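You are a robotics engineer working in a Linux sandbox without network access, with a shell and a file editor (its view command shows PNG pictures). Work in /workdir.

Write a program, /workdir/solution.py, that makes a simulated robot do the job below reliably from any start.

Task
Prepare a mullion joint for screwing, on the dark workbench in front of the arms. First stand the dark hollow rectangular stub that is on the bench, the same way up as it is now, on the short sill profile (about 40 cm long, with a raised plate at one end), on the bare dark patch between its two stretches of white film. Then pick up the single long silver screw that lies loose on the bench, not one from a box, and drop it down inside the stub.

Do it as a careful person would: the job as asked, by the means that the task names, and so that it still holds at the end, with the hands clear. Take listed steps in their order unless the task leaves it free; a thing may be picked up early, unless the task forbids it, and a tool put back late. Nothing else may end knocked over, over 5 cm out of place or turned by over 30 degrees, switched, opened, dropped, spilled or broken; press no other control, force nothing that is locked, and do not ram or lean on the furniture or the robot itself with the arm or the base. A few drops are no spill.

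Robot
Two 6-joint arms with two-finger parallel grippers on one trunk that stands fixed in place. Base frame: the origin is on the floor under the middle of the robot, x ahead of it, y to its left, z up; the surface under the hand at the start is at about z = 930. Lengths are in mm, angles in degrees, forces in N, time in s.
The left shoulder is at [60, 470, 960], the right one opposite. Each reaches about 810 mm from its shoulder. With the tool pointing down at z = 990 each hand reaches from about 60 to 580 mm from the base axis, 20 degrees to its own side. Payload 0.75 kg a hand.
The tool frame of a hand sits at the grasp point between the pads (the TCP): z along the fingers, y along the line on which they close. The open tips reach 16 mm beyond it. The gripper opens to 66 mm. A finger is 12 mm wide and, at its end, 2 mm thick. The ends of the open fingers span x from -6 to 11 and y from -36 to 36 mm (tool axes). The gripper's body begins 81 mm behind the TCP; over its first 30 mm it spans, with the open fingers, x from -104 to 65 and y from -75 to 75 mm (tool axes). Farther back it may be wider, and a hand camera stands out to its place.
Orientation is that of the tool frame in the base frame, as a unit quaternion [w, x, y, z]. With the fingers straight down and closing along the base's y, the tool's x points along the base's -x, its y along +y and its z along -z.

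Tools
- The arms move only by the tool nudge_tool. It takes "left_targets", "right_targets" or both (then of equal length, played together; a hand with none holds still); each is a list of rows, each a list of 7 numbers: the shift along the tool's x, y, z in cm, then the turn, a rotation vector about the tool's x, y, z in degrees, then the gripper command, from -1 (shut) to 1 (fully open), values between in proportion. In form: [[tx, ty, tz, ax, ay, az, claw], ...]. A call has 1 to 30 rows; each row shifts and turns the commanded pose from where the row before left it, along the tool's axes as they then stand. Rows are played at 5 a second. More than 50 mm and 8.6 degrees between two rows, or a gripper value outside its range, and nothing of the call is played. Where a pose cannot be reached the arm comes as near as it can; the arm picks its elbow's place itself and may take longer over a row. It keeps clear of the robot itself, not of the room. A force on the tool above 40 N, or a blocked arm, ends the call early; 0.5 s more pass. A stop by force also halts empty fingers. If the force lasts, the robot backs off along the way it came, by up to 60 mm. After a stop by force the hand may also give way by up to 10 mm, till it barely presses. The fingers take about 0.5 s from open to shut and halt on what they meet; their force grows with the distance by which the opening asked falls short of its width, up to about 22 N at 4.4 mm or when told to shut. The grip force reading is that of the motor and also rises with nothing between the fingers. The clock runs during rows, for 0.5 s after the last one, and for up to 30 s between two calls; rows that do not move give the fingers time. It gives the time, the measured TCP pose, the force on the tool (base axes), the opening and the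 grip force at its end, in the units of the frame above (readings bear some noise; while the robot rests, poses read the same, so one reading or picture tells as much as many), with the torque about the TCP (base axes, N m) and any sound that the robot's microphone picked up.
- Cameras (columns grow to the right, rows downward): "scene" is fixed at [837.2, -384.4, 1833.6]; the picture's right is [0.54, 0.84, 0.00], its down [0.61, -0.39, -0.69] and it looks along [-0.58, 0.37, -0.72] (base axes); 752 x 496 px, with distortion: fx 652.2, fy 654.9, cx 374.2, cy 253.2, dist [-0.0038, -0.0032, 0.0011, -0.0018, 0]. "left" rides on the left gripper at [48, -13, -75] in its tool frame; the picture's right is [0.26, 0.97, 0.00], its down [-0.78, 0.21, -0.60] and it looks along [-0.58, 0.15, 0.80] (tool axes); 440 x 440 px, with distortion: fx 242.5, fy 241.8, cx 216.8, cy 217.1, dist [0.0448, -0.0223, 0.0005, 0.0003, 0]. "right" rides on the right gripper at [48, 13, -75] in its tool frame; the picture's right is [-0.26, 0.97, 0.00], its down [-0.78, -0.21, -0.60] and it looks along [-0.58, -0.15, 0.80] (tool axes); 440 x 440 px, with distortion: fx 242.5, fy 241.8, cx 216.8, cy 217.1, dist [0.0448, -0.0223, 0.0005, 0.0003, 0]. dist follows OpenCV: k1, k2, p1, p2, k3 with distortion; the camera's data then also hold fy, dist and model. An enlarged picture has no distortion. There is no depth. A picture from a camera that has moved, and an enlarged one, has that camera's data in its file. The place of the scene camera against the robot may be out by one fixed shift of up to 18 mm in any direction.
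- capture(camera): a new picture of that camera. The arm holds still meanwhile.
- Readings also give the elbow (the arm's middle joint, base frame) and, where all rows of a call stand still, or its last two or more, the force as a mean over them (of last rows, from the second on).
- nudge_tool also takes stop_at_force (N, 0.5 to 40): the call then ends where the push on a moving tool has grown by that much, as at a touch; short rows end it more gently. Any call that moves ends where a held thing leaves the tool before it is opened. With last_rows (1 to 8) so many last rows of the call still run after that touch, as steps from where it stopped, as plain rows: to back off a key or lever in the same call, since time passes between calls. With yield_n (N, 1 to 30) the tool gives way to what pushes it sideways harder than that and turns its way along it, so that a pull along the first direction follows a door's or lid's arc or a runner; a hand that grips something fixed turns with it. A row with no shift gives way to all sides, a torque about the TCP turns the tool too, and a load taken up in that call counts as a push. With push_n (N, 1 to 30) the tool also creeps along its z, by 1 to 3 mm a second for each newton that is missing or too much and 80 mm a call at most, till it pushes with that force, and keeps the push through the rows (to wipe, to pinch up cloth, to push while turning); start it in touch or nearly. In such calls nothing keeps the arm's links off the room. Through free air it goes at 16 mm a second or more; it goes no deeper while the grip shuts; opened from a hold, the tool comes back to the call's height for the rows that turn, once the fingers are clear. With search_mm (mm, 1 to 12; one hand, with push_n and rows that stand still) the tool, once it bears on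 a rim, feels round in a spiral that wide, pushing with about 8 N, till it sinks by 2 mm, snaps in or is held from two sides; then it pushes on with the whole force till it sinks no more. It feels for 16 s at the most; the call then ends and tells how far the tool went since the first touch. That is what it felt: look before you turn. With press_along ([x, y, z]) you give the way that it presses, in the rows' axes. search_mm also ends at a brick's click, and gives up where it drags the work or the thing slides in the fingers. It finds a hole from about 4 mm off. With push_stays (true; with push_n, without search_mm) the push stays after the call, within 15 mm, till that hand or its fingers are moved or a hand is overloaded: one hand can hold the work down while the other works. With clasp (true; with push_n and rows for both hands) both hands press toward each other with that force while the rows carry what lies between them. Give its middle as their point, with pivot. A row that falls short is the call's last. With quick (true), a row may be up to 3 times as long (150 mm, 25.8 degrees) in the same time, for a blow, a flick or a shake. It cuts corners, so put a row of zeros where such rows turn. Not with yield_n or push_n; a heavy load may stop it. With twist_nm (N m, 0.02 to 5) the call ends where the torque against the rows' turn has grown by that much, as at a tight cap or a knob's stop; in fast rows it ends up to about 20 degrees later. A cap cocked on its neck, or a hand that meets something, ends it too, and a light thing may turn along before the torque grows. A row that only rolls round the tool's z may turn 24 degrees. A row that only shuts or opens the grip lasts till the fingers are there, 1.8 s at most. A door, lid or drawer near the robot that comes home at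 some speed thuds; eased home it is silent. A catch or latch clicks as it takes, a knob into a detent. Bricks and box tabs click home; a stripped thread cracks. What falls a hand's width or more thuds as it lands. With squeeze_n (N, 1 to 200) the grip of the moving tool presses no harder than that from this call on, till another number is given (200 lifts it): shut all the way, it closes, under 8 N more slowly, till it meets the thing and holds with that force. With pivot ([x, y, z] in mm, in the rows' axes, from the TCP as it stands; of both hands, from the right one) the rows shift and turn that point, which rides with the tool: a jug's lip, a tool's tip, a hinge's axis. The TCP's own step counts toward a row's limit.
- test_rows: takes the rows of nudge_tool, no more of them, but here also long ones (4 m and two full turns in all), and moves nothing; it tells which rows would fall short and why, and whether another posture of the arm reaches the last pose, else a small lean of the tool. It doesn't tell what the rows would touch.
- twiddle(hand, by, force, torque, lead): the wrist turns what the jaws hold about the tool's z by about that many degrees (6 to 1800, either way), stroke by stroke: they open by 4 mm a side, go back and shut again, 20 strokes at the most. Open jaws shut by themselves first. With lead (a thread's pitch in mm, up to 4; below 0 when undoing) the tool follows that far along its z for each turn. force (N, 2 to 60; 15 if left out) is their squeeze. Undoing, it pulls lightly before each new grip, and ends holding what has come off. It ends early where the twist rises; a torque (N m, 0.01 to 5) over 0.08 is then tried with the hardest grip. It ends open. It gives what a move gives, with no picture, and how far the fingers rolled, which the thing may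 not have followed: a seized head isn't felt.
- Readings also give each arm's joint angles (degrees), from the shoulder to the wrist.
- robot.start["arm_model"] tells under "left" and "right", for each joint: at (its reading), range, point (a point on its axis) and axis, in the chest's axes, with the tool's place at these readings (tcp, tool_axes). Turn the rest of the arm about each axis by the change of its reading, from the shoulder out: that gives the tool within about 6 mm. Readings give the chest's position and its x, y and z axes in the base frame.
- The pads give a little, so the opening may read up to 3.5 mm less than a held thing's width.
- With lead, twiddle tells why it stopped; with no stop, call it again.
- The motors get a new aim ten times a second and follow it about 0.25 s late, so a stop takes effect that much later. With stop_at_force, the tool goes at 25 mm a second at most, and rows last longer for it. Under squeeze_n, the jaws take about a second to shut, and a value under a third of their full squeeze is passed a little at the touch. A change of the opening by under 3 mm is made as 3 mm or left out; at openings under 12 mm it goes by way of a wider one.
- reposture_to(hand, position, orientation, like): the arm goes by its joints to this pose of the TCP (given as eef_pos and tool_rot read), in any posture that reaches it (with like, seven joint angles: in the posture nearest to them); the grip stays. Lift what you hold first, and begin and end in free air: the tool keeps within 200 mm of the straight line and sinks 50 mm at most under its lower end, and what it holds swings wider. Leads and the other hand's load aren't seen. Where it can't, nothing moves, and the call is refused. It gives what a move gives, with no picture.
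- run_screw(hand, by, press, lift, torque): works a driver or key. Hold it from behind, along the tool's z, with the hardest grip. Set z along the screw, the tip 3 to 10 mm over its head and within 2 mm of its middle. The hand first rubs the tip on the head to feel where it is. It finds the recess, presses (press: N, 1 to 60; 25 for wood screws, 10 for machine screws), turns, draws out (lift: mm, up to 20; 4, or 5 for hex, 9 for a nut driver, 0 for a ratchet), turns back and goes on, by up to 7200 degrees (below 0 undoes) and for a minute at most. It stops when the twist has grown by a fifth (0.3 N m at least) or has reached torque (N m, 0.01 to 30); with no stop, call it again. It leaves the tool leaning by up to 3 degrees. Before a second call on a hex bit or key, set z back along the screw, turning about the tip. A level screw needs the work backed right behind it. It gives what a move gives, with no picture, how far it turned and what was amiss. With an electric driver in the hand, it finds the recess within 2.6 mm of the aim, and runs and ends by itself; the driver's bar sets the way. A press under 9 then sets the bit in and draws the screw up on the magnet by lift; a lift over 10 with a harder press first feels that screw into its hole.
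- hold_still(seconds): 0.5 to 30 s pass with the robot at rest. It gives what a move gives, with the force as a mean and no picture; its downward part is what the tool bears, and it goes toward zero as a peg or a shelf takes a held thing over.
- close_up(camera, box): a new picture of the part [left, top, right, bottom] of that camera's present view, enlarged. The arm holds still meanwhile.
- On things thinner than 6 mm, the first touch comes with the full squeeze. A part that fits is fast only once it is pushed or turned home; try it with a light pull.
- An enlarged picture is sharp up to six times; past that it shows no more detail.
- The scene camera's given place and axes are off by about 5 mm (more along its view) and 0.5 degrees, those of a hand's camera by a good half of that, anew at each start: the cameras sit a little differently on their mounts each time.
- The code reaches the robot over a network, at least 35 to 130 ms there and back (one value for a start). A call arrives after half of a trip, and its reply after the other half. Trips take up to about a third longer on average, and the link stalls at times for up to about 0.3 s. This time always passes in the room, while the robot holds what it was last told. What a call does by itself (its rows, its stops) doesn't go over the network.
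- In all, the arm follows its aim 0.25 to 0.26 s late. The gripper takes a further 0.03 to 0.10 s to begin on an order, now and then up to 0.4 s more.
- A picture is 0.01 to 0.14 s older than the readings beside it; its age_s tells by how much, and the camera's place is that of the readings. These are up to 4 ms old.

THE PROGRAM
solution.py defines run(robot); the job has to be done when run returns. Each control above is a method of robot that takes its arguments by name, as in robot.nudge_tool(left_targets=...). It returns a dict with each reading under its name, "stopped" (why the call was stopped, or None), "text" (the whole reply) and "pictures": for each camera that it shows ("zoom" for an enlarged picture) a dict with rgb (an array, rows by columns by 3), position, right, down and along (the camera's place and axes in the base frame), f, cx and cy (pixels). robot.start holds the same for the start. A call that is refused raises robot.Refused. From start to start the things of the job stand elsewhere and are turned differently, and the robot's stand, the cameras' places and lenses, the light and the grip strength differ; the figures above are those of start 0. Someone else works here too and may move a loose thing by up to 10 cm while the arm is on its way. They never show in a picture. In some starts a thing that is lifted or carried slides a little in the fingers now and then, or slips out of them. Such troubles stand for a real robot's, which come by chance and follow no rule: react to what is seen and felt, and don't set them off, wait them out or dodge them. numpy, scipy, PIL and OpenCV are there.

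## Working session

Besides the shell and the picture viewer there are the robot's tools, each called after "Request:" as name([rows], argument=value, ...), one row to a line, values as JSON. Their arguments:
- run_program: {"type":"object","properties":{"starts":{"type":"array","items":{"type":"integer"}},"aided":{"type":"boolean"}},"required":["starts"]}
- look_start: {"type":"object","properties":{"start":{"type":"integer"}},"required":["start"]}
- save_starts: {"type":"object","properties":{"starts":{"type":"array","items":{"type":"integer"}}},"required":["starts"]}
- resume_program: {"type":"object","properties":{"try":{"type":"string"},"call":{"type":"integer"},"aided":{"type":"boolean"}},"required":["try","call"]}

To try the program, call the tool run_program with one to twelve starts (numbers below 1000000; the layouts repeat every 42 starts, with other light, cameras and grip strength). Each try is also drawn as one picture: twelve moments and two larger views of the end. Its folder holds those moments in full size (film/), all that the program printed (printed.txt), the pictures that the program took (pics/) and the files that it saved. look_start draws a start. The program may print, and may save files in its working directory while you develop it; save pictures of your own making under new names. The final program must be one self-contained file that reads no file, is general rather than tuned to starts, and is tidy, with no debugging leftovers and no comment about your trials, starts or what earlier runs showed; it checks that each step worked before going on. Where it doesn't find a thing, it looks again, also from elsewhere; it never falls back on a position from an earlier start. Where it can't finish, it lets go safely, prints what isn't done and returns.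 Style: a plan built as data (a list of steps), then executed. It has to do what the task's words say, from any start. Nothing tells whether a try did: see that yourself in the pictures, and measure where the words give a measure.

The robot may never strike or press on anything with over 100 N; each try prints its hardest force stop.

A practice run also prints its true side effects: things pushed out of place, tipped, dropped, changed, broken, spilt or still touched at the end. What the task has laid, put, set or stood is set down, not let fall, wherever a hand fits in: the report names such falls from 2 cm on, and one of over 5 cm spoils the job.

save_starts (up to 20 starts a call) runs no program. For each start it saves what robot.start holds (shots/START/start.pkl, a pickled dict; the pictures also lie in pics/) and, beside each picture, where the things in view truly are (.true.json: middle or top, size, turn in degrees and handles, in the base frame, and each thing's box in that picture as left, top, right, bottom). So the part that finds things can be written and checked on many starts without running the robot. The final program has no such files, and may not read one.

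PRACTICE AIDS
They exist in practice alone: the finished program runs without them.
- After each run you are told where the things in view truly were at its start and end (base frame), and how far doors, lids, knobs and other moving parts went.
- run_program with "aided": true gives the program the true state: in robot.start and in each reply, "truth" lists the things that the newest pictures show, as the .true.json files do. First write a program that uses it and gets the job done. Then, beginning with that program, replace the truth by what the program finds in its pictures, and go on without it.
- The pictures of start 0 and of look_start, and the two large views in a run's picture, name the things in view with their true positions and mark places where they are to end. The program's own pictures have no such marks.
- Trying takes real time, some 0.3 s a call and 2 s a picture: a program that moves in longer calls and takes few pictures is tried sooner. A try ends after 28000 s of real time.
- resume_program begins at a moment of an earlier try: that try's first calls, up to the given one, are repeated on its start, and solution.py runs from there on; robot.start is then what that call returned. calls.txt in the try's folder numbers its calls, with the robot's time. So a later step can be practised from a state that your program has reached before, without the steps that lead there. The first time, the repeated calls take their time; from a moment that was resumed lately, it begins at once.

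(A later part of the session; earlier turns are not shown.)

Request:
run_program(starts=[137,138,139,140,141,142,143,144,145,146,147,148], aided=true)

```text
start 137: the program ran to its end; ended at 248 s after 139 calls; force stops 0; side effects: none; picture: runs/024_start137/film.png
truly, at the start (base frame, mm): grey mullion stub middle [384.0, 69.0, 955.0], turned -171.0 degrees; sill profile top top [600.0, -10.0, 975.0], turned 180.0 degrees; long screw middle [503.0, -210.0, 934.0], turned 84.0 degrees; grey mullion stub bore top [388.0, 70.0, 930.0], turned -171.0 degrees; front sill screw middle [600.0, -200.0, 964.0], turned 180.0 degrees; rear sill screw middle [600.0, -260.0, 964.0], turned 180.0 degrees; short sill profile middle [600.0, -100.0, 952.0], turned 180.0 degrees; sill end channel middle [598.0, 103.0, 959.0], slid to 9.0 (shut 0.0, open 20.0); grey air screwdriver spindle middle [635.0, -319.0, 951.0], turned to 0.0 degrees (shut 0.0, open 360.0)
truly, at the end (base frame, mm): grey mullion stub middle [600.0, 6.0, 1000.0], turned 164.0 degrees; sill profile top top [600.0, -10.0, 975.0], turned 180.0 degrees; long screw middle [618.0, 0.0, 979.0], turned 151.0 degrees; grey mullion stub bore top [604.0, 5.0, 975.0], turned 164.0 degrees; grey air screwdriver direction switch middle [610.0, -440.0, 953.0], slid to 0.0 (shut 0.0, open 12.0); scrap tin middle [610.0, -580.0, 960.0], turned 180.0 degrees; aluminium scrap middle [610.0, -580.0, 939.0], turned -90.0 degrees; rear sill screw middle [600.0, -260.0, 964.0], turned 180.0 degrees; hand screwdriver middle [695.0, 399.0, 945.0], turned -12.0 degrees; grey air screwdriver middle [723.0, -409.0, 947.0], turned 90.0 degrees; grey air screwdriver spindle middle [635.0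, -319.0, 951.0], turned to 0.0 degrees (shut 0.0, open 360.0); grey air screwdriver trigger middle [674.0, -407.0, 950.0], slid to -0.0 (shut 0.0, open 6.0)
truly, parts that move: sill end channel slides from 0 (shut) to 20 (open) mm: 9 at the start, 9 to 9 on the way, 9 at the end; grey air screwdriver spindle turns from 0 (shut) to 360 (open) degrees: 0 at the start, 0 to 0 on the way, 0 at the end; grey air screwdriver direction switch slides from 0 (shut) to 12 (open) mm: 0 at the start, 0 to 0 on the way, 0 at the end; grey air screwdriver trigger slides from 0 (shut) to 6 (open) mm: -0 at the start, -0 to -0 on the way, -0 at the end; second connector screw turns from 0 (shut) to 1800 (open) degrees: 1800 at the start, 1800 to 1800 on the way, 1800 at the end; second connector far cheek slides from 0 (shut) to 3 (open) mm: 3.2 at the start, 3.2 to 3.2 on the way, 3.2 at the end; second connector near cheek slides from 0 (shut) to 3 (open) mm: 3.2 at the start, 3.2 to 3.2 on the way, 3.2 at the end; spray bottle trigger turns from 0 (shut) to 20 (open) degrees: -0 at the start, -0 to -0 on the way, -0 at the end
Trying to stand the stub on the bare patch: stopped in row 5 (left hand): the held thing left the tool; the commanded pose is now the measured one
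Done: find the sill and the stub
Done: have the stub the right way up
Done: stand the stub on the bare patch
Done: find the screw
Done: drop the screw into the stub
Done: take the hands clear

start 138: the program ran to its end; ended at 116 s after 75 calls; force stops 0; side effects: none; picture: runs/024_start138/film.png
truly, at the start (base frame, mm): grey mullion stub middle [315.0, 138.0, 955.0], turned 6.0 degrees; sill profile top top [550.0, 190.0, 975.0], turned 180.0 degrees; long screw middle [410.0, 13.0, 934.0], turned 55.0 degrees; grey mullion stub bore top [311.0, 138.0, 930.0], turned 6.0 degrees; sill end channel middle [548.0, 304.0, 959.0], slid to 9.0 (shut 0.0, open 20.0); scrap tin middle [560.0, -380.0, 960.0], turned -180.0 degrees; black-topped battery middle [575.0, -523.0, 953.0], turned -95.0 degrees; short sill profile middle [550.0, 100.0, 952.0], turned 180.0 degrees; grey air screwdriver direction switch middle [560.0, -240.0, 953.0], slid to 0.0 (shut 0.0, open 12.0); second connector far cheek middle [630.0, 431.0, 947.0], slid to 3.2 (shut 0.0, open 3.0); second connector screw middle [630.0, 450.0, 959.0], turned to 1800.0 degrees (shut 0.0, open 1800.0); front sill screw middle [550.0, 0.0, 964.0], turned 180.0 degrees; mullion connector middle [630.0, 450.0, 945.0], turned 180.0 degrees; second connector near cheek middle [630.0, 469.0, 947.0], slid to 3.2 (shut 0.0, open 3.0); grey air screwdriver middle [673.0, -209.0, 947.0], turned 90.0 degrees
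truly, at the end (base frame, mm): grey mullion stub middle [550.0, 205.0, 1000.0], turned 0.0 degrees; sill profile top top [550.0, 190.0, 975.0], turned 180.0 degrees; long screw middle [542.0, 206.0, 979.0], turned 180.0 degrees; grey mullion stub bore top [546.0, 205.0, 975.0], turned 0.0 degrees; scrap tin middle [560.0, -380.0, 960.0], turned -180.0 degrees; black-topped battery middle [575.0, -523.0, 953.0], turned -95.0 degrees; sill end channel middle [548.0, 304.0, 959.0], slid to 9.0 (shut 0.0, open 20.0); second connector screw middle [630.0, 450.0, 959.0], turned to 1800.0 degrees (shut 0.0, open 1800.0); hand screwdriver middle [645.0, 599.0, 945.0], turned -12.0 degrees; second connector near cheek middle [630.0, 469.0, 947.0], slid to 3.2 (shut 0.0, open 3.0); second connector far cheek middle [630.0, 431.0, 947.0], slid to 3.2 (shut 0.0, open 3.0); mullion connector middle [630.0, 450.0, 945.0], turned 180.0 degrees; grey air screwdriver direction switch middle [560.0, -240.0, 953.0], slid to 0.0 (shut 0.0, open 12.0); grey air screwdriver middle [673.0, -209.0, 947.0], turned 90.0 degrees
truly, parts that move: sill end channel slides from 0 (shut) to 20 (open) mm: 9 at the start, 9 to 9 on the way, 9 at the end; grey air screwdriver direction switch slides from 0 (shut) to 12 (open) mm: 0 at the start, 0 to 0 on the way, 0 at the end; second connector far cheek slides from 0 (shut) to 3 (open) mm: 3.2 at the start, 3.2 to 3.2 on the way, 3.2 at the end; second connector screw turns from 0 (shut) to 1800 (open) degrees: 1800 at the start, 1800 to 1800 on the way, 1800 at the end; second connector near cheek slides from 0 (shut) to 3 (open) mm: 3.2 at the start, 3.2 to 3.2 on the way, 3.2 at the end; grey air screwdriver spindle turns from 0 (shut) to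 360 (open) degrees: 0 at the start, 0 to 0 on the way, 0 at the end; grey air screwdriver trigger slides from 0 (shut) to 6 (open) mm: -0 at the start, -0 to -0 on the way, -0 at the end; spray bottle trigger turns from 0 (shut) to 20 (open) degrees: -0 at the start, -0 to -0 on the way, -0 at the end
Done: find the sill and the stub
Done: have the stub the right way up
Done: stand the stub on the bare patch
Done: find the screw
Done: drop the screw into the stub
Done: take the hands clear

start 139: the program ran to its end; ended at 100 s after 68 calls; force stops 0; side effects: none; picture: runs/024_start139/film.png
truly, at the start (base frame, mm): grey mullion stub middle [356.0, 58.0, 955.0], turned 97.0 degrees; sill profile top top [550.0, 240.0, 975.0], turned 180.0 degrees; long screw middle [430.0, 58.0, 934.0], turned -17.0 degrees; grey mullion stub bore top [356.0, 54.0, 930.0], turned 97.0 degrees; black-topped battery middle [575.0, -473.0, 953.0], turned -95.0 degrees; short sill profile middle [550.0, 150.0, 952.0], turned 180.0 degrees; scrap tin middle [560.0, -330.0, 960.0], turned -180.0 degrees; aluminium scrap middle [560.0, -349.0, 939.0], turned -90.0 degrees; sill end channel middle [548.0, 354.0, 959.0], slid to 9.0 (shut 0.0, open 20.0); aluminium scrap middle [560.0, -330.0, 939.0], turned -90.0 degrees; grey air screwdriver direction switch middle [560.0, -190.0, 953.0], slid to 0.0 (shut 0.0, open 12.0); battery charger plug middle [690.0, -637.0, 1060.0], turned -180.0 degrees
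truly, at the end (base frame, mm): grey mullion stub middle [551.0, 255.0, 1000.0], turned -180.0 degrees; sill profile top top [550.0, 240.0, 975.0], turned 180.0 degrees; long screw middle [550.0, 254.0, 979.0], turned 0.0 degrees; grey mullion stub bore top [555.0, 255.0, 975.0], turned -180.0 degrees; black-topped battery middle [575.0, -473.0, 953.0], turned -95.0 degrees; sill end channel middle [548.0, 354.0, 959.0], slid to 9.0 (shut 0.0, open 20.0); scrap tin middle [560.0, -330.0, 960.0], turned -180.0 degrees; aluminium scrap middle [560.0, -349.0, 939.0], turned -90.0 degrees; aluminium scrap middle [560.0, -330.0, 939.0], turned -90.0 degrees; second connector screw middle [630.0, 500.0, 959.0], turned to 1800.0 degrees (shut 0.0, open 1800.0); second connector far cheek middle [630.0, 481.0, 947.0], slid to 3.2 (shut 0.0, open 3.0); second connector near cheek middle [630.0, 519.0, 947.0], slid to 3.2 (shut 0.0, open 3.0); mullion connector middle [630.0, 500.0, 945.0], turned 180.0 degrees; hand screwdriver middle [645.0, 649.0, 945.0], turned -12.0 degrees; battery charger plug middle [690.0, -637.0, 1060.0], turned -180.0 degrees; grey air screwdriver direction switch middle [560.0, -190.0, 953.0], slid to 0.0 (shut 0.0, open 12.0)
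truly, parts that move: sill end channel slides from 0 (shut) to 20 (open) mm: 9 at the start, 9 to 9 on the way, 9 at the end; grey air screwdriver direction switch slides from 0 (shut) to 12 (open) mm: 0 at the start, 0 to 0 on the way, 0 at the end; grey air screwdriver spindle turns from 0 (shut) to 360 (open) degrees: 0 at the start, 0 to 0 on the way, 0 at the end; grey air screwdriver trigger slides from 0 (shut) to 6 (open) mm: -0 at the start, -0 to -0 on the way, -0 at the end; spray bottle trigger turns from 0 (shut) to 20 (open) degrees: -0 at the start, -0 to -0 on the way, -0 at the end; second connector far cheek slides from 0 (shut) to 3 (open) mm: 3.2 at the start, 3.2 to 3.2 on the way, 3.2 at the end; second connector screw turns from 0 (shut) to 1800 (open) degrees: 1800 at the start, 1800 to 1800 on the way, 1800 at the end; second connector near cheek slides from 0 (shut) to 3 (open) mm: 3.2 at the start, 3.2 to 3.2 on the way, 3.2 at the end
Done: find the sill and the stub
Done: have the stub the right way up
Done: stand the stub on the bare patch
Done: find the screw
Done: drop the screw into the stub
Done: take the hands clear

start 140: the program ran to its end; ended at 134 s after 71 calls; force stops 0; side effects: none; picture: runs/024_start140/film.png
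truly, at the start (base frame, mm): grey mullion stub middle [331.0, -11.0, 955.0], turned -109.0 degrees; sill profile top top [600.0, 90.0, 975.0], turned 180.0 degrees; long screw middle [479.0, -98.0, 934.0], turned 106.0 degrees; grey mullion stub bore top [332.0, -7.0, 930.0], turned -109.0 degrees; front sill screw middle [600.0, -100.0, 964.0], turned 180.0 degrees; sill end channel middle [598.0, 203.0, 959.0], slid to 9.0 (shut 0.0, open 20.0); short sill profile middle [600.0, 0.0, 952.0], turned 180.0 degrees; grey air screwdriver spindle middle [635.0, -219.0, 951.0], turned to 0.0 degrees (shut 0.0, open 360.0)
truly, at the end (base frame, mm): grey mullion stub middle [607.0, 103.0, 1000.0], turned -6.0 degrees; long screw middle [616.0, 105.0, 977.0], turned -147.0 degrees; grey mullion stub bore top [603.0, 103.0, 975.0], turned -6.0 degrees; scrap tin middle [610.0, -480.0, 960.0], turned 180.0 degrees; grey air screwdriver direction switch middle [610.0, -340.0, 953.0], slid to 0.0 (shut 0.0, open 12.0); black-topped battery middle [624.0, -624.0, 953.0], turned -95.0 degrees; grey air screwdriver middle [723.0, -309.0, 947.0], turned 90.0 degrees
truly, parts that move: sill end channel slides from 0 (shut) to 20 (open) mm: 9 at the start, 9 to 9 on the way, 9 at the end; grey air screwdriver spindle turns from 0 (shut) to 360 (open) degrees: 0 at the start, 0 to 0 on the way, 0 at the end; second connector screw turns from 0 (shut) to 1800 (open) degrees: 1800 at the start, 1800 to 1800 on the way, 1800 at the end; second connector near cheek slides from 0 (shut) to 3 (open) mm: 3.2 at the start, 3.2 to 3.2 on the way, 3.2 at the end; grey air screwdriver direction switch slides from 0 (shut) to 12 (open) mm: 0 at the start, 0 to 0 on the way, 0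 at the end; grey air screwdriver trigger slides from 0 (shut) to 6 (open) mm: -0 at the start, -0 to -0 on the way, -0 at the end; second connector far cheek slides from 0 (shut) to 3 (open) mm: 3.2 at the start, 3.2 to 3.2 on the way, 3.2 at the end
Done: find the sill and the stub
Done: have the stub the right way up
Done: stand the stub on the bare patch
Done: find the screw
Done: drop the screw into the stub
Done: take the hands clear

start 141: the program ran to its end; ended at 118 s after 66 calls; force stops 0; side effects: none; picture: runs/024_start141/film.png
truly, at the start (base frame, mm): grey mullion stub middle [474.0, 124.0, 955.0], turned 163.0 degrees; sill profile top top [650.0, 140.0, 975.0], turned 180.0 degrees; long screw middle [509.0, -62.0, 934.0], turned 88.0 degrees; grey mullion stub bore top [478.0, 123.0, 930.0], turned 163.0 degrees; scrap tin middle [660.0, -430.0, 960.0], turned -180.0 degrees; sill end channel middle [648.0, 254.0, 959.0], slid to 9.0 (shut 0.0, open 20.0); black-topped battery middle [675.0, -573.0, 953.0], turned -95.0 degrees
truly, at the end (base frame, mm): grey mullion stub middle [654.0, 154.0, 1000.0], turned 175.0 degrees; sill profile top top [650.0, 140.0, 975.0], turned 180.0 degrees; long screw middle [657.0, 152.0, 979.0], turned 171.0 degrees; grey mullion stub bore top [658.0, 153.0, 975.0], turned 175.0 degrees; scrap tin middle [660.0, -430.0, 960.0], turned -180.0 degrees; black-topped battery middle [675.0, -573.0, 953.0], turned -95.0 degrees
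truly, parts that move: sill end channel slides from 0 (shut) to 20 (open) mm: 9 at the start, 9 to 9 on the way, 9 at the end; second connector far cheek slides from 0 (shut) to 3 (open) mm: 3.2 at the start, 3.2 to 3.2 on the way, 3.2 at the end; second connector near cheek slides from 0 (shut) to 3 (open) mm: 3.2 at the start, 3.2 to 3.2 on the way, 3.2 at the end; grey air screwdriver direction switch slides from 0 (shut) to 12 (open) mm: 0 at the start, 0 to 0 on the way, 0 at the end; grey air screwdriver trigger slides from 0 (shut) to 6 (open) mm: -0 at the start, -0 to -0 on the way, -0 at the end; second connector screw turns from 0 (shut) to 1800 (open) degrees: 1800 at the start, 1800 to 1800 on the way, 1800 at the end
Done: find the sill and the stub
Done: have the stub the right way up
Done: stand the stub on the bare patch
Done: find the screw
Done: drop the screw into the stub
Done: take the hands clear

start 142: the program ran to its end; ended at 105 s after 69 calls; force stops 0; side effects: none; picture: runs/024_start142/film.png
truly, at the start (base frame, mm): grey mullion stub middle [387.0, 315.0, 955.0], turned -162.0 degrees; sill profile top top [550.0, 240.0, 975.0], turned 180.0 degrees; long screw middle [453.0, 48.0, 934.0], turned 119.0 degrees; grey mullion stub bore top [391.0, 316.0, 930.0], turned -162.0 degrees; sill end channel middle [548.0, 354.0, 959.0], slid to 9.0 (shut 0.0, open 20.0); black-topped battery middle [575.0, -473.0, 953.0], turned -95.0 degrees; scrap tin middle [560.0, -330.0, 960.0], turned -180.0 degrees; aluminium scrap middle [560.0, -349.0, 939.0], turned -90.0 degrees; aluminium scrap middle [560.0, -330.0, 939.0], turned -90.0 degrees; aluminium scrap middle [560.0, -311.0, 939.0], turned -90.0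 degrees; second connector screw middle [630.0, 500.0, 959.0], turned to 1800.0 degrees (shut 0.0, open 1800.0); second connector far cheek middle [630.0, 481.0, 947.0], slid to 3.2 (shut 0.0, open 3.0); short sill profile middle [550.0, 150.0, 952.0], turned 180.0 degrees; mullion connector middle [630.0, 500.0, 945.0], turned 180.0 degrees; second connector near cheek middle [630.0, 519.0, 947.0], slid to 3.2 (shut 0.0, open 3.0); battery charger plug middle [690.0, -637.0, 1060.0], turned -180.0 degrees
truly, at the end (base frame, mm): grey mullion stub middle [550.0, 257.0, 1000.0], turned -180.0 degrees; sill profile top top [550.0, 240.0, 975.0], turned 180.0 degrees; long screw middle [551.0, 256.0, 979.0], turned 179.0 degrees; grey mullion stub bore top [554.0, 257.0, 975.0], turned -180.0 degrees; black-topped battery middle [575.0, -473.0, 953.0], turned -95.0 degrees; sill end channel middle [548.0, 354.0, 959.0], slid to 9.0 (shut 0.0, open 20.0); scrap tin middle [560.0, -330.0, 960.0], turned -180.0 degrees; aluminium scrap middle [560.0, -349.0, 939.0], turned -90.0 degrees; aluminium scrap middle [560.0, -330.0, 939.0], turned -90.0 degrees; aluminium scrap middle [560.0, -311.0, 939.0], turned -90.0 degrees; second connector screw middle [630.0, 500.0, 959.0], turned to 1800.0 degrees (shut 0.0, open 1800.0); second connector far cheek middle [630.0, 481.0, 947.0], slid to 3.2 (shut 0.0, open 3.0); second connector near cheek middle [630.0, 519.0, 947.0], slid to 3.2 (shut 0.0, open 3.0); mullion connector middle [630.0, 500.0, 945.0], turned 180.0 degrees; battery charger plug middle [690.0, -637.0, 1060.0], turned -180.0 degrees; grey air screwdriver direction switch middle [560.0, -190.0, 953.0], slid to 0.0 (shut 0.0, open 12.0)
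truly, parts that move: sill end channel slides from 0 (shut) to 20 (open) mm: 9 at the start, 9 to 9 on the way, 9 at the end; second connector screw turns from 0 (shut) to 1800 (open) degrees: 1800 at the start, 1800 to 1800 on the way, 1800 at the end; second connector far cheek slides from 0 (shut) to 3 (open) mm: 3.2 at the start, 3.2 to 3.2 on the way, 3.2 at the end; second connector near cheek slides from 0 (shut) to 3 (open) mm: 3.2 at the start, 3.2 to 3.2 on the way, 3.2 at the end; grey air screwdriver spindle turns from 0 (shut) to 360 (open) degrees: 0 at the start, 0 to 0 on the way, 0 at the end; grey air screwdriver direction switch slides from 0 (shut) to 12 (open) mm: 0 at the start, 0 to 0 on the way, 0 at the end; grey air screwdriver trigger slides from 0 (shut) to 6 (open) mm: -0 at the start, -0 to -0 on the way, -0 at the end
Done: find the sill and the stub
Done: have the stub the right way up
Done: stand the stub on the bare patch
Done: find the screw
Done: drop the screw into the stub
Done: take the hands clear

start 143: the program ran to its end; ended at 110 s after 70 calls; force stops 0; side effects: none; picture: runs/024_start143/film.png
truly, at the start (base frame, mm): grey mullion stub middle [366.0, 138.0, 955.0], turned 132.0 degrees; sill profile top top [550.0, 240.0, 975.0], turned 180.0 degrees; long screw middle [446.0, 28.0, 934.0], turned 104.0 degrees; grey mullion stub bore top [369.0, 135.0, 930.0], turned 132.0 degrees; black-topped battery middle [575.0, -473.0, 953.0], turned -95.0 degrees; scrap tin middle [560.0, -330.0, 960.0], turned -180.0 degrees; short sill profile middle [550.0, 150.0, 952.0], turned 180.0 degrees; aluminium scrap middle [560.0, -349.0, 939.0], turned -90.0 degrees; aluminium scrap middle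 [560.0, -330.0, 939.0], turned -90.0 degrees; sill end channel middle [548.0, 354.0, 959.0], slid to 9.0 (shut 0.0, open 20.0); aluminium scrap middle [560.0, -311.0, 939.0], turned -90.0 degrees; front sill screw middle [550.0, 50.0, 964.0], turned 180.0 degrees; rear sill screw middle [550.0, -10.0, 964.0], turned 180.0 degrees; battery charger plug middle [690.0, -637.0, 1060.0], turned -180.0 degrees; grey air screwdriver direction switch middle [560.0, -190.0, 953.0], slid to 0.0 (shut 0.0, open 12.0)
truly, at the end (base frame, mm): grey mullion stub middle [552.0, 254.0, 1000.0], turned 180.0 degrees; sill profile top top [550.0, 240.0, 975.0], turned 180.0 degrees; long screw middle [554.0, 251.0, 979.0], turned 179.0 degrees; grey mullion stub bore top [556.0, 254.0, 975.0], turned 180.0 degrees; black-topped battery middle [575.0, -473.0, 953.0], turned -95.0 degrees; sill end channel middle [548.0, 354.0, 959.0], slid to 9.0 (shut 0.0, open 20.0); scrap tin middle [560.0, -330.0, 960.0], turned -180.0 degrees; aluminium scrap middle [560.0, -349.0, 939.0], turned -90.0 degrees; aluminium scrap middle [560.0, -330.0, 939.0], turned -90.0 degrees; aluminium scrap middle [560.0, -311.0, 939.0], turned -90.0 degrees; second connector screw middle [630.0, 500.0, 959.0], turned to 1800.0 degrees (shut 0.0, open 1800.0); second connector far cheek middle [630.0, 481.0, 947.0], slid to 3.2 (shut 0.0, open 3.0); second connector near cheek middle [630.0, 519.0, 947.0], slid to 3.2 (shut 0.0, open 3.0); mullion connector middle [630.0, 500.0, 945.0], turned 180.0 degrees; hand screwdriver middle [645.0, 649.0, 945.0], turned -12.0 degrees; battery charger plug middle [690.0, -637.0, 1060.0], turned -180.0 degrees
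truly, parts that move: sill end channel slides from 0 (shut) to 20 (open) mm: 9 at the start, 9 to 9 on the way, 9 at the end; grey air screwdriver direction switch slides from 0 (shut) to 12 (open) mm: 0 at the start, 0 to 0 on the way, 0 at the end; second connector far cheek slides from 0 (shut) to 3 (open) mm: 3.2 at the start, 3.2 to 3.2 on the way, 3.2 at the end; grey air screwdriver spindle turns from 0 (shut) to 360 (open) degrees: 0 at the start, 0 to 0 on the way, 0 at the end; grey air screwdriver trigger slides from 0 (shut) to 6 (open) mm: -0 at the start, -0 to -0 on the way, -0 at the end; second connector screw turns from 0 (shut) to 1800 (open) degrees: 1800 at the start, 1800 to 1800 on the way, 1800 at the end; second connector near cheek slides from 0 (shut) to 3 (open) mm: 3.2 at the start, 3.2 to 3.2 on the way, 3.2 at the end
Done: find the sill and the stub
Done: have the stub the right way up
Done: stand the stub on the bare patch
Done: find the screw
Done: drop the screw into the stub
Done: take the hands clear

start 144: the program ran to its end; ended at 198 s after 114 calls; force stops 0; side effects: none; picture: runs/024_start144/film.png
truly, at the start (base frame, mm): grey mullion stub middle [398.0, 120.0, 955.0], turned 163.0 degrees; sill profile top top [600.0, 90.0, 975.0], turned 180.0 degrees; long screw middle [491.0, -96.0, 934.0], turned 40.0 degrees; sill end channel middle [598.0, 204.0, 959.0], slid to 9.0 (shut 0.0, open 20.0); scrap tin middle [610.0, -480.0, 960.0], turned -180.0 degrees; aluminium scrap middle [610.0, -480.0, 939.0], turned -90.0 degrees; aluminium scrap middle [610.0, -499.0, 939.0], turned -90.0 degrees; grey air screwdriver direction switch middle [610.0, -340.0, 953.0], slid to 0.0 (shut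 0.0, open 12.0); black-topped battery middle [625.0, -623.0, 953.0], turned -95.0 degrees; short sill profile middle [600.0, 0.0, 952.0], turned 180.0 degrees; grey air screwdriver middle [723.0, -309.0, 947.0], turned 90.0 degrees
truly, at the end (base frame, mm): grey mullion stub middle [601.0, 106.0, 1000.0], turned 174.0 degrees; sill profile top top [600.0, 90.0, 975.0], turned 180.0 degrees; long screw middle [609.0, 104.0, 979.0], turned 154.0 degrees; grey mullion stub bore top [605.0, 106.0, 975.0], turned 174.0 degrees; scrap tin middle [610.0, -480.0, 960.0], turned -180.0 degrees; aluminium scrap middle [610.0, -480.0, 939.0], turned -90.0 degrees; aluminium scrap middle [610.0, -499.0, 939.0], turned -90.0 degrees; grey air screwdriver direction switch middle [610.0, -340.0, 953.0], slid to 0.0 (shut 0.0, open 12.0); black-topped battery middle [625.0, -623.0, 953.0], turned -95.0 degrees; second connector screw middle [680.0, 350.0, 959.0], turned to 1800.0 degrees (shut 0.0, open 1800.0); second connector near cheek middle [680.0, 369.0, 947.0], slid to 3.2 (shut 0.0, open 3.0); sill end channel middle [598.0, 204.0, 959.0], slid to 9.0 (shut 0.0, open 20.0)
truly, parts that move: sill end channel slides from 0 (shut) to 20 (open) mm: 9 at the start, 9 to 9 on the way, 9 at the end; grey air screwdriver direction switch slides from 0 (shut) to 12 (open) mm: 0 at the start, 0 to 0 on the way, 0 at the end; grey air screwdriver spindle turns from 0 (shut) to 360 (open) degrees: 0 at the start, 0 to 0 on the way, 0 at the end; grey air screwdriver trigger slides from 0 (shut) to 6 (open) mm: -0 at the start, -0 to -0 on the way, -0 at the end; second connector far cheek slides from 0 (shut) to 3 (open) mm: 3.2 at the start, 3.2 to 3.2 on the way, 3.2 at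 the end; second connector screw turns from 0 (shut) to 1800 (open) degrees: 1800 at the start, 1800 to 1800 on the way, 1800 at the end; second connector near cheek slides from 0 (shut) to 3 (open) mm: 3.2 at the start, 3.2 to 3.2 on the way, 3.2 at the end
Done: find the sill and the stub
Done: have the stub the right way up
Done: stand the stub on the bare patch
Done: find the screw
Done: drop the screw into the stub
Done: take the hands clear

start 145: the program ran to its end; ended at 228 s after 122 calls; force stops 0; side effects: none; picture: runs/024_start145/film.png
truly, at the start (base frame, mm): grey mullion stub middle [379.0, 24.0, 955.0], turned -116.0 degrees; sill profile top top [600.0, -10.0, 975.0], turned 180.0 degrees; long screw middle [464.0, -181.0, 934.0], turned -63.0 degrees; grey mullion stub bore top [381.0, 28.0, 930.0], turned -116.0 degrees; front sill screw middle [600.0, -200.0, 964.0], turned 180.0 degrees; short sill profile middle [600.0, -100.0, 952.0], turned 180.0 degrees; hand screwdriver middle [695.0, 399.0, 945.0], turned -12.0 degrees; grey air screwdriver spindle middle [635.0, -319.0, 951.0], turned to 0.0 degrees (shut 0.0, open 360.0)
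truly, at the end (base frame, mm): grey mullion stub middle [604.0, 4.0, 1000.0], turned -17.0 degrees; sill profile top top [600.0, -10.0, 975.0], turned 180.0 degrees; long screw middle [593.0, 8.0, 979.0], turned -25.0 degrees; grey mullion stub bore top [600.0, 5.0, 975.0], turned -17.0 degrees; grey air screwdriver direction switch middle [610.0, -440.0, 953.0], slid to 0.0 (shut 0.0, open 12.0); scrap tin middle [610.0, -580.0, 960.0], turned -180.0 degrees; hand screwdriver middle [695.0, 399.0, 945.0], turned -12.0 degrees; grey air screwdriver middle [723.0, -409.0, 947.0], turned 90.0 degrees; grey air screwdriver spindle middle [635.0, -319.0, 951.0], turned to 0.0 degrees (shut 0.0, open 360.0); grey air screwdriver trigger middle [674.0, -406.0, 950.0], slid to -0.0 (shut 0.0, open 6.0)
truly, parts that move: grey air screwdriver spindle turns from 0 (shut) to 360 (open) degrees: 0 at the start, 0 to 0 on the way, 0 at the end; grey air screwdriver direction switch slides from 0 (shut) to 12 (open) mm: 0 at the start, 0 to 0 on the way, 0 at the end; grey air screwdriver trigger slides from 0 (shut) to 6 (open) mm: -0 at the start, -0 to -0 on the way, -0 at the end; sill end channel slides from 0 (shut) to 20 (open) mm: 9 at the start, 9 to 9 on the way, 9 at the end; second connector screw turns from 0 (shut) to 1800 (open) degrees: 1800 at the start, 1800 to 1800 on the way, 1800 at the end; second connector far cheek slides from 0 (shut) to 3 (open) mm: 3.2 at the start, 3.2 to 3.2 on the way, 3.2 at the end; second connector near cheek slides from 0 (shut) to 3 (open) mm: 3.2 at the start, 3.2 to 3.2 on the way, 3.2 at the end; spray bottle trigger turns from 0 (shut) to 20 (open) degrees: -0 at the start, -0 to -0 on the way, -0 at the end
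Done: find the sill and the stub
Done: have the stub the right way up
Done: stand the stub on the bare patch
Done: find the screw
Done: drop the screw into the stub
Done: take the hands clear

start 146: the program ran to its end; ended at 117 s after 68 calls; force stops 0; side effects: none; picture: runs/024_start146/film.png
truly, at the start (base frame, mm): grey mullion stub middle [421.0, 157.0, 955.0], turned -111.0 degrees; sill profile top top [600.0, 90.0, 975.0], turned 180.0 degrees; long screw middle [486.0, -105.0, 934.0], turned -80.0 degrees; grey mullion stub bore top [422.0, 161.0, 930.0], turned -111.0 degrees; sill end channel middle [598.0, 204.0, 959.0], slid to 9.0 (shut 0.0, open 20.0); scrap tin middle [610.0, -480.0, 960.0], turned -180.0 degrees; aluminium scrap middle [610.0, -480.0, 939.0], turned -90.0 degrees; aluminium scrap middle [610.0, -499.0, 939.0], turned -90.0 degrees; grey air screwdriver direction switch middle [610.0, -340.0, 953.0], slid to 0.0 (shut 0.0, open 12.0); black-topped battery middle [625.0, -623.0, 953.0], turned -95.0 degrees; short sill profile middle [600.0, 0.0, 952.0], turned 180.0 degrees; grey air screwdriver middle [723.0, -309.0, 947.0], turned 90.0 degrees
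truly, at the end (base frame, mm): grey mullion stub middle [599.0, 103.0, 1000.0], turned -4.0 degrees; sill profile top top [602.0, 90.0, 975.0], turned 180.0 degrees; long screw middle [593.0, 102.0, 979.0], turned -4.0 degrees; grey mullion stub bore top [595.0, 104.0, 975.0], turned -4.0 degrees; scrap tin middle [610.0, -480.0, 960.0], turned -180.0 degrees; aluminium scrap middle [610.0, -480.0, 939.0], turned -90.0 degrees; aluminium scrap middle [610.0, -499.0, 939.0], turned -90.0 degrees; grey air screwdriver direction switch middle [610.0, -340.0, 953.0], slid to 0.0 (shut 0.0, open 12.0); black-topped battery middle [625.0, -623.0, 953.0], turned -95.0 degrees; grey air screwdriver middle [723.0, -309.0, 947.0], turned 90.0 degrees; second connector screw middle [680.0, 350.0, 959.0], turned to 1800.0 degrees (shut 0.0, open 1800.0); second connector near cheek middle [680.0, 369.0, 947.0], slid to 3.2 (shut 0.0, open 3.0)
truly, parts that move: sill end channel slides from 0 (shut) to 20 (open) mm: 9 at the start, 9 to 9 on the way, 9 at the end; grey air screwdriver direction switch slides from 0 (shut) to 12 (open) mm: 0 at the start, 0 to 0 on the way, 0 at the end; second connector screw turns from 0 (shut) to 1800 (open) degrees: 1800 at the start, 1800 to 1800 on the way, 1800 at the end; second connector near cheek slides from 0 (shut) to 3 (open) mm: 3.2 at the start, 3.2 to 3.2 on the way, 3.2 at the end; second connector far cheek slides from 0 (shut) to 3 (open) mm: 3.2 at the start, 3.2 to 3.2 on the way, 3.2 at the end; grey air screwdriver spindle turns from 0 (shut) to 360 (open) degrees: 0 at the start, 0 to 0 on the way, 0 at the end; grey air screwdriver trigger slides from 0 (shut) to 6 (open) mm: -0 at the start, -0 to -0 on the way, -0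 at the end
Done: find the sill and the stub
Done: have the stub the right way up
Done: stand the stub on the bare patch
Done: find the screw
Done: drop the screw into the stub
Done: take the hands clear

start 147: the program ran to its end; ended at 113 s after 69 calls; force stops 0; side effects: none; picture: runs/024_start147/film.png
truly, at the start (base frame, mm): grey mullion stub middle [305.0, 109.0, 955.0], turned -105.0 degrees; sill profile top top [550.0, 240.0, 975.0], turned 180.0 degrees; long screw middle [439.0, 44.0, 934.0], turned 180.0 degrees; grey mullion stub bore top [306.0, 113.0, 930.0], turned -105.0 degrees; sill end channel middle [548.0, 354.0, 959.0], slid to 9.0 (shut 0.0, open 20.0); black-topped battery middle [575.0, -473.0, 953.0], turned -95.0 degrees; scrap tin middle [560.0, -330.0, 960.0], turned -180.0 degrees; short sill profile middle [550.0, 150.0, 952.0], turned 180.0 degrees; aluminium scrap middle [560.0, -349.0, 939.0], turned -90.0 degrees; front sill screw middle [550.0, 50.0, 964.0], turned 180.0 degrees; battery charger plug middle [690.0, -637.0, 1060.0], turned -180.0 degrees; grey air screwdriver direction switch middle [560.0, -190.0, 953.0], slid to 0.0 (shut 0.0, open 12.0); second connector far cheek middle [630.0, 481.0, 947.0], slid to 3.2 (shut 0.0, open 3.0); second connector screw middle [630.0, 500.0, 959.0], turned to 1800.0 degrees (shut 0.0, open 1800.0); rear sill screw middle [550.0, -10.0, 964.0], turned 180.0 degrees; mullion connector middle [630.0, 500.0, 945.0], turned 180.0 degrees
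truly, at the end (base frame, mm): grey mullion stub middle [549.0, 257.0, 1000.0], turned 0.0 degrees; sill profile top top [550.0, 240.0, 975.0], turned 180.0 degrees; long screw middle [551.0, 258.0, 979.0], turned -180.0 degrees; grey mullion stub bore top [545.0, 257.0, 975.0], turned 0.0 degrees; black-topped battery middle [575.0, -473.0, 953.0], turned -95.0 degrees; sill end channel middle [548.0, 354.0, 959.0], slid to 9.0 (shut 0.0, open 20.0); scrap tin middle [560.0, -330.0, 960.0], turned -180.0 degrees; aluminium scrap middle [560.0, -349.0, 939.0], turned -90.0 degrees; second connector screw middle [630.0, 500.0, 959.0], turned to 1800.0 degrees (shut 0.0, open 1800.0); second connector far cheek middle [630.0, 481.0, 947.0], slid to 3.2 (shut 0.0, open 3.0); second connector near cheek middle [630.0, 519.0, 947.0], slid to 3.2 (shut 0.0, open 3.0); mullion connector middle [630.0, 500.0, 945.0], turned 180.0 degrees; hand screwdriver middle [645.0, 649.0, 945.0], turned -12.0 degrees; battery charger plug middle [690.0, -637.0, 1060.0], turned -180.0 degrees; grey air screwdriver direction switch middle [560.0, -190.0, 953.0], slid to 0.0 (shut 0.0, open 12.0)
truly, parts that move: sill end channel slides from 0 (shut) to 20 (open) mm: 9 at the start, 9 to 9 on the way, 9 at the end; grey air screwdriver direction switch slides from 0 (shut) to 12 (open) mm: 0 at the start, 0 to 0 on the way, 0 at the end; second connector far cheek slides from 0 (shut) to 3 (open) mm: 3.2 at the start, 3.2 to 3.2 on the way, 3.2 at the end; second connector screw turns from 0 (shut) to 1800 (open) degrees: 1800 at the start, 1800 to 1800 on the way, 1800 at the end; second connector near cheek slides from 0 (shut) to 3 (open) mm: 3.2 at the start, 3.2 to 3.2 on the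 way, 3.2 at the end; grey air screwdriver spindle turns from 0 (shut) to 360 (open) degrees: 0 at the start, 0 to 0 on the way, 0 at the end; grey air screwdriver trigger slides from 0 (shut) to 6 (open) mm: -0 at the start, -0 to -0 on the way, -0 at the end
Done: find the sill and the stub
Done: have the stub the right way up
Done: stand the stub on the bare patch
Done: find the screw
Done: drop the screw into the stub
Done: take the hands clear

start 148: the program ran to its end; ended at 115 s after 69 calls; force stops 0; side effects: none; picture: runs/024_start148/film.png
truly, at the start (base frame, mm): grey mullion stub middle [285.0, 89.0, 955.0], turned -71.0 degrees; sill profile top top [550.0, 140.0, 975.0], turned 180.0 degrees; long screw middle [428.0, -60.0, 934.0], turned -40.0 degrees; grey mullion stub bore top [284.0, 93.0, 930.0], turned -71.0 degrees; sill end channel middle [548.0, 254.0, 959.0], slid to 9.0 (shut 0.0, open 20.0); scrap tin middle [560.0, -430.0, 960.0], turned -180.0 degrees; black-topped battery middle [575.0, -573.0, 953.0], turned -95.0 degrees; short sill profile middle [550.0, 50.0, 952.0], turned 180.0 degrees; front sill screw middle [550.0, -50.0, 964.0], turned 180.0 degrees; grey air screwdriver middle [673.0, -259.0, 947.0], turned 90.0 degrees; rear sill screw middle [550.0, -110.0, 964.0], turned 180.0 degrees; second connector far cheek middle [630.0, 381.0, 947.0], slid to 3.2 (shut 0.0, open 3.0); second connector screw middle [630.0, 400.0, 959.0], turned to 1800.0 degrees (shut 0.0, open 1800.0)
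truly, at the end (base frame, mm): grey mullion stub middle [552.0, 155.0, 1000.0], turned 0.0 degrees; sill profile top top [550.0, 140.0, 975.0], turned 180.0 degrees; long screw middle [546.0, 155.0, 979.0], turned 0.0 degrees; grey mullion stub bore top [548.0, 155.0, 975.0], turned 0.0 degrees; scrap tin middle [560.0, -430.0, 960.0], turned -180.0 degrees; black-topped battery middle [575.0, -573.0, 953.0], turned -95.0 degrees; hand screwdriver middle [645.0, 549.0, 945.0], turned -12.0 degrees; sill end channel middle [548.0, 254.0, 959.0], slid to 9.0 (shut 0.0, open 20.0); second connector screw middle [630.0, 400.0, 959.0], turned to 1800.0 degrees (shut 0.0, open 1800.0); mullion connector middle [630.0, 400.0, 945.0], turned 180.0 degrees; second connector far cheek middle [630.0, 381.0, 947.0], slid to 3.2 (shut 0.0, open 3.0); grey air screwdriver middle [673.0, -259.0, 947.0], turned 90.0 degrees
truly, parts that move: sill end channel slides from 0 (shut) to 20 (open) mm: 9 at the start, 9 to 9 on the way, 9 at the end; second connector far cheek slides from 0 (shut) to 3 (open) mm: 3.2 at the start, 3.2 to 3.2 on the way, 3.2 at the end; second connector screw turns from 0 (shut) to 1800 (open) degrees: 1800 at the start, 1800 to 1800 on the way, 1800 at the end; second connector near cheek slides from 0 (shut) to 3 (open) mm: 3.2 at the start, 3.2 to 3.2 on the way, 3.2 at the end; grey air screwdriver spindle turns from 0 (shut) to 360 (open) degrees: 0 at the start, 0 to 0 on the way, 0 at the end; grey air screwdriver direction switch slides from 0 (shut) to 12 (open) mm: 0 at the start, 0 to 0 on the way, 0 at the end; grey air screwdriver trigger slides from 0 (shut) to 6 (open) mm: -0 at the start, -0 to -0 on the way, -0 at the end; spray bottle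 trigger turns from 0 (shut) to 20 (open) degrees: -0 at the start, -0 to -0 on the way, -0 at the end
Done: find the sill and the stub
Done: have the stub the right way up
Done: stand the stub on the bare patch
Done: find the screw
Done: drop the screw into the stub
Done: take the hands clear
```

```bash
cd /workdir && cat t24.py | head -30; cat dev.py | head -40; ls runs/023_start129/pics; python - <<'E'
import json,glob
t=json.load(open(sorted(glob.glob('shots/*/*.true.json')+glob.glob('shots/*/pics/*scene*.true.json'))[0]))
t=t if isinstance(t,list) else t.get('things',t)
for x in t:
    if 'sill profile top' in x['name'] or 'stub' in x['name']: print(x)
E
```

```text
import pickle,numpy as np,cv2,re
ims=[]
for s in (129,130):
    L=pickle.load(open('runs/020_start%d/log.pkl'%s,'rb'))
    ims+=[r['pictures']['left']['rgb'] for k,kw,r in L if k=='capture' and kw['camera']=='left'][-1:]
L=pickle.load(open('runs/020_start129/log.pkl','rb')); ims.append(L[31][2]['pictures']['left']['rgb'])
cv2.imwrite('v/a.png',np.hstack(ims)[...,::-1])
import glob
exec(''.join(open(f).read() for f in sorted(glob.glob('src/[a-h]_*.py'))))
import pickle,json,time
np.set_printoptions(suppress=True,precision=1,linewidth=200)
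def quat2R(q): return Rotation.from_quat([q[1],q[2],q[3],q[0]]).as_matrix()
def reading(r,h): return pose(r[h+'_eef_pos'],quat2R(r[h+'_tool_rot']))
def save(f,im): cv2.imwrite(f,np.clip(im,0,255).astype(np.uint8)[...,::-1] if im.ndim==3 else np.clip(im,0,255).astype(np.uint8))
def draw(view,outline=None,s=None,extra=None):
    im=np.repeat(np.clip(255*(np.maximum(view.gray,0)/255)**0.7,0,255)[...,None],3,2).astype(np.uint8); im[view.clear<0.5]=im[view.clear<0.5]*np.array([1,.6,.6])
    im=np.ascontiguousarray(im)
    if extra is not None:
        for p in view.project(extra): cv2.circle(im,(int(np.clip(p[0],-999,2999)),int(np.clip(p[1],-999,2999))),0,(0,120,255),-1)
    if s is not None:
        for p,a,b in zip(outline.pixels(view,view.pose@s.relative),s.seen,s.agrees):
            if a: cv2.circle(im,(int(round(p[0])),int(round(p[1]))),1,(0,255,0) if b else (255,0,0),-1)
        cv2.putText(im,'seen %.2f agr %.2f n %d'%(s.seen.mean(),agreement(s),s.agrees.sum()),(5,430),0,.5,(255,255,0))
    return im
def sheet(f,ims,n,H=None):
    if H: ims=[cv2.resize(i,(int(i.shape[1]*H/i.shape[0]),H),interpolation=cv2.INTER_AREA) for i in ims]
    rows=[np.hstack(ims[i:i+n]) for i in range(0,len(ims),n)]; W=max(r.shape[1] for r in rows)
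    save(f,np.vstack([np.pad(r,((0,0),(0,W-r.shape[1]),(0,0))) for r in rows]))
000_left.json
000_left.png
000_right.json
000_right.png
000_scene.json
000_scene.png
001_scene.json
001_scene.png
004_scene.json
004_scene.png
005_zoom.json
005_zoom.png
006_zoom.json
006_zoom.png
007_zoom.json
007_zoom.png
011_left.json
011_left.png
014_left.json
014_left.png
016_left.json
016_left.png
019_left.json
019_left.png
030_scene.json
030_scene.png
034_scene.json
034_scene.png
039_left.json
039_left.png
070_left.json
070_left.png
{'name': 'grey mullion stub', 'centre': [367.0, 192.0, 955.0], 'size': [116.0, 54.0, 50.0], 'yaw': 106.0, 'tilt': 0, 'foot_top_z': [930.0, 980.0], 'box': [475, 275, 543, 350]}
{'name': 'sill profile top', 'top': [550.0, 240.0, 975.0], 'size': [120.0, 140.0], 'yaw': 180.0}
{'name': 'grey mullion stub bore', 'top': [368.0, 188.0, 930.0], 'size': [94.0, 48.0], 'yaw': 106.0}
```

```bash
cd /workdir && python - <<'E'
import cv2,numpy as np
ims=[cv2.imread('runs/023_start129/pics/%s.png'%n) for n in ('019_left','039_left','070_left')]
ims=[cv2.resize(i,None,fx=1.4,fy=1.4,interpolation=cv2.INTER_CUBIC) for i in ims]
cv2.imwrite('v/a.png',np.hstack(ims))
E
for s in 130 136; do echo "=== $s"; grep -vE 'screws|near|moved' runs/023_start$s/trace.txt | cut -c1-190 | awk '/RECOVER/{f=1} f' | head -42; done
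```

```text
=== 130
 25  55.4 RECOVER
 25  55.4 LET_GO
 25  55.4     grip 66.0 -> 65.9 [423.3 14.6 1055.3 | -25.5 39.8 -0.1]
 26  58.2     grip 66.0 -> 65.9 [405.0 25.6 1128.8 | -25.0 40.2 -0.7]
 27  58.2       truth  stub [441.0, 48.0, 982.0] -24.0 tilt 81
 27  58.2       truth screw [432.0, -135.0, 934.0] -57.0 tilt 0
 27  58.2     nosight scene rim
 27  58.2     nosight scene rim
 27  58.2     fallen scene []
 29  67.4       truth  stub [441.0, 48.0, 982.0] -24.0 tilt 81
 29  67.4       truth screw [432.0, -135.0, 934.0] -57.0 tilt 0
 29  67.4     nosight scene rim
 29  67.4     nosight scene rim
 29  67.4     fallen scene []
 31  74.9       truth  stub [441.0, 48.0, 982.0] -24.0 tilt 81
 31  74.9       truth screw [432.0, -135.0, 934.0] -57.0 tilt 0
 31  74.9     sight left film seen 0.83 agr 0.86 n 151
 31  74.9     record sill True pre [-0.7 -1.1 -0.6 -0.   0.1 -0.1] post [-0.4 -1.  -0.6 -0.   0.1 -0.1] [541.4 66.4 975.0 y90.1] [-1.  -0.1  0.3  4.3  2.7  1.9  0.3 -3.2 -4.9]
 31  74.9     nosight left rim
 31  74.9     nosight left rim
 31  74.9     fallen left []
 33  80.0       truth  stub [441.0, 48.0, 982.0] -24.0 tilt 81
 33  80.0       truth screw [432.0, -135.0, 934.0] -57.0 tilt 0
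 33  80.0     nosight left film
 33  80.0     nosight left rim
 33  80.0     nosight left rim
 33  80.0     fallen left []
 36  92.6       truth  stub [441.0, 48.0, 982.0] -24.0 tilt 81
 36  92.6       truth screw [432.0, -135.0, 934.0] -57.0 tilt 0
 36  92.6     sight right film seen 0.66 agr 0.88 n 124
 36  92.6     record sill True pre [-5.9  0.9 -0.3 -0.4  0.5 -0.2] post [-1.   0.6  0.6 -0.   0.3 -0.3] [543.4 68.6 975.0 y90.4] [ 2.   0.4  0.2 -1.8 -1.6 -2.8  4.4  1.3  1.5]
 36  92.6     nosight right rim
 36  92.6     nosight right rim
 36  92.6     fallen right []
 39 102.0       truth  stub [441.0, 48.0, 982.0] -24.0 tilt 81
 39 102.0       truth screw [432.0, -135.0, 934.0] -57.0 tilt 0
 39 102.0     nosight left rim
 39 102.0     nosight left rim
 39 102.0     fallen left []
 42 111.0       truth  stub [441.0, 48.0, 982.0] -24.0 tilt 81
 42 111.0       truth screw [432.0, -135.0, 934.0] -57.0 tilt 0
 42 111.0     sight right film seen 0.24 agr 1.00 n 52
=== 136
 22  49.5 RECOVER
 22  49.5 LET_GO
 22  49.5     grip 66.0 -> 66.0 [596.3 81.5 1059.2 | -57.9 49.6 -1.0]
 23  52.9     grip 66.0 -> 66.0 [580.8 103.8 1126.4 | -57.8 49.6 -1.3]
 24  52.9       truth  stub [592.0, 80.0, 1000.0] -59.0 tilt 0
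 24  52.9       truth screw [515.0, -60.0, 934.0] -116.0 tilt 0
 24  52.9     sight scene rim seen 1.00 agr 0.93 n 161
 24  52.9     record stub True pre None post [ 0.   0.  -0.1 -0.3 -0.2 -0.1] [598.3 81.2 1025.0 y-58.9] [-2.3  1.4  4.6 -0.3  0.4 -0.4]
 24  52.9 PICK_UP stub
 24  52.9   leg stub left cost 9.1 [0.0 0.0 -22.0 | 0.0 50.0 0.0] 66.0 [-5.0 0.0 50.0 y-95.0]
 24  52.9 SURVEY
 25  57.5 CONFIRM stub
 26  57.5       truth  stub [592.0, 80.0, 1000.0] -59.0 tilt 0
 26  57.5       truth screw [515.0, -60.0, 934.0] -116.0 tilt 0
 26  57.5     nosight left rim
 26  57.5     sight left film seen 0.42 agr 0.99 n 88
 26  57.5     record sill True pre [ 0.1  0.1  0.4 -0.3 -0.   0.1] post [ 0.1  0.1  0.3 -0.2 -0.   0.1] [656.6 161.0 975.0 y90.1] [ 0.8 -0.1 -0.1 -1.7 -1.2  1.5 -2.5 -0.7 -3.5]
 26  57.5     nosight left rim
 26  57.5     nosight left rim
 26  57.5 RECOVER
 26  57.5 LET_GO
 26  57.5     grip 66.0 -> 66.0 [585.6 103.2 1073.3 | -59.4 50.0 0.1]
 27  63.5     grip 66.0 -> 66.0 [571.4 126.2 1139.6 | -58.8 49.9 -0.5]
 28  63.5       truth  stub [592.0, 80.0, 1000.0] -59.0 tilt 0
 28  63.5       truth screw [515.0, -60.0, 934.0] -116.0 tilt 0
 28  63.5     sight scene rim seen 1.00 agr 0.94 n 163
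 28  63.5     record stub True pre None post [ 0.  -0.1  0.  -0.2 -0.1 -0.1] [598.3 81.2 1025.0 y-59.0] [-2.4  1.3  4.7 -0.3  0.4 -0.4]
 28  63.5 PICK_UP stub
 28  63.5   leg stub left cost 9.2 [0.0 0.0 -22.0 | 0.0 50.0 0.0] 66.0 [-5.0 0.0 50.0 y-95.0]
 28  63.5 SURVEY
 29  69.7 CONFIRM stub
 30  69.7       truth  stub [592.0, 80.0, 1000.0] -59.0 tilt 0
 30  69.7       truth screw [515.0, -60.0, 934.0] -116.0 tilt 0
 30  69.7     nosight left rim
 30  69.7     sight left film seen 0.39 agr 0.99 n 82
 30  69.7     record sill True pre [ 0.   1.   0.4 -0.2 -0.   0.2] post [ 0.1  0.9  0.4 -0.1 -0.   0.2] [656.6 161.0 975.0 y90.1] [ 0.8 -0.1 -0.1 -1.7 -1.2  1.5 -2.5 -0.7 -3.5]
 30  69.7     nosight left rim
 30  69.7     nosight left rim
 30  69.7 RECOVER
 30  69.7 LET_GO
 30  69.7     grip 66.0 -> 66.0 [584.9 104.5 1071.0 | -59.2 50.1 0.2]
 31  76.6     grip 66.0 -> 66.0 [572.1 127.1 1138.2 | -58.7 50.1 -0.1]
```

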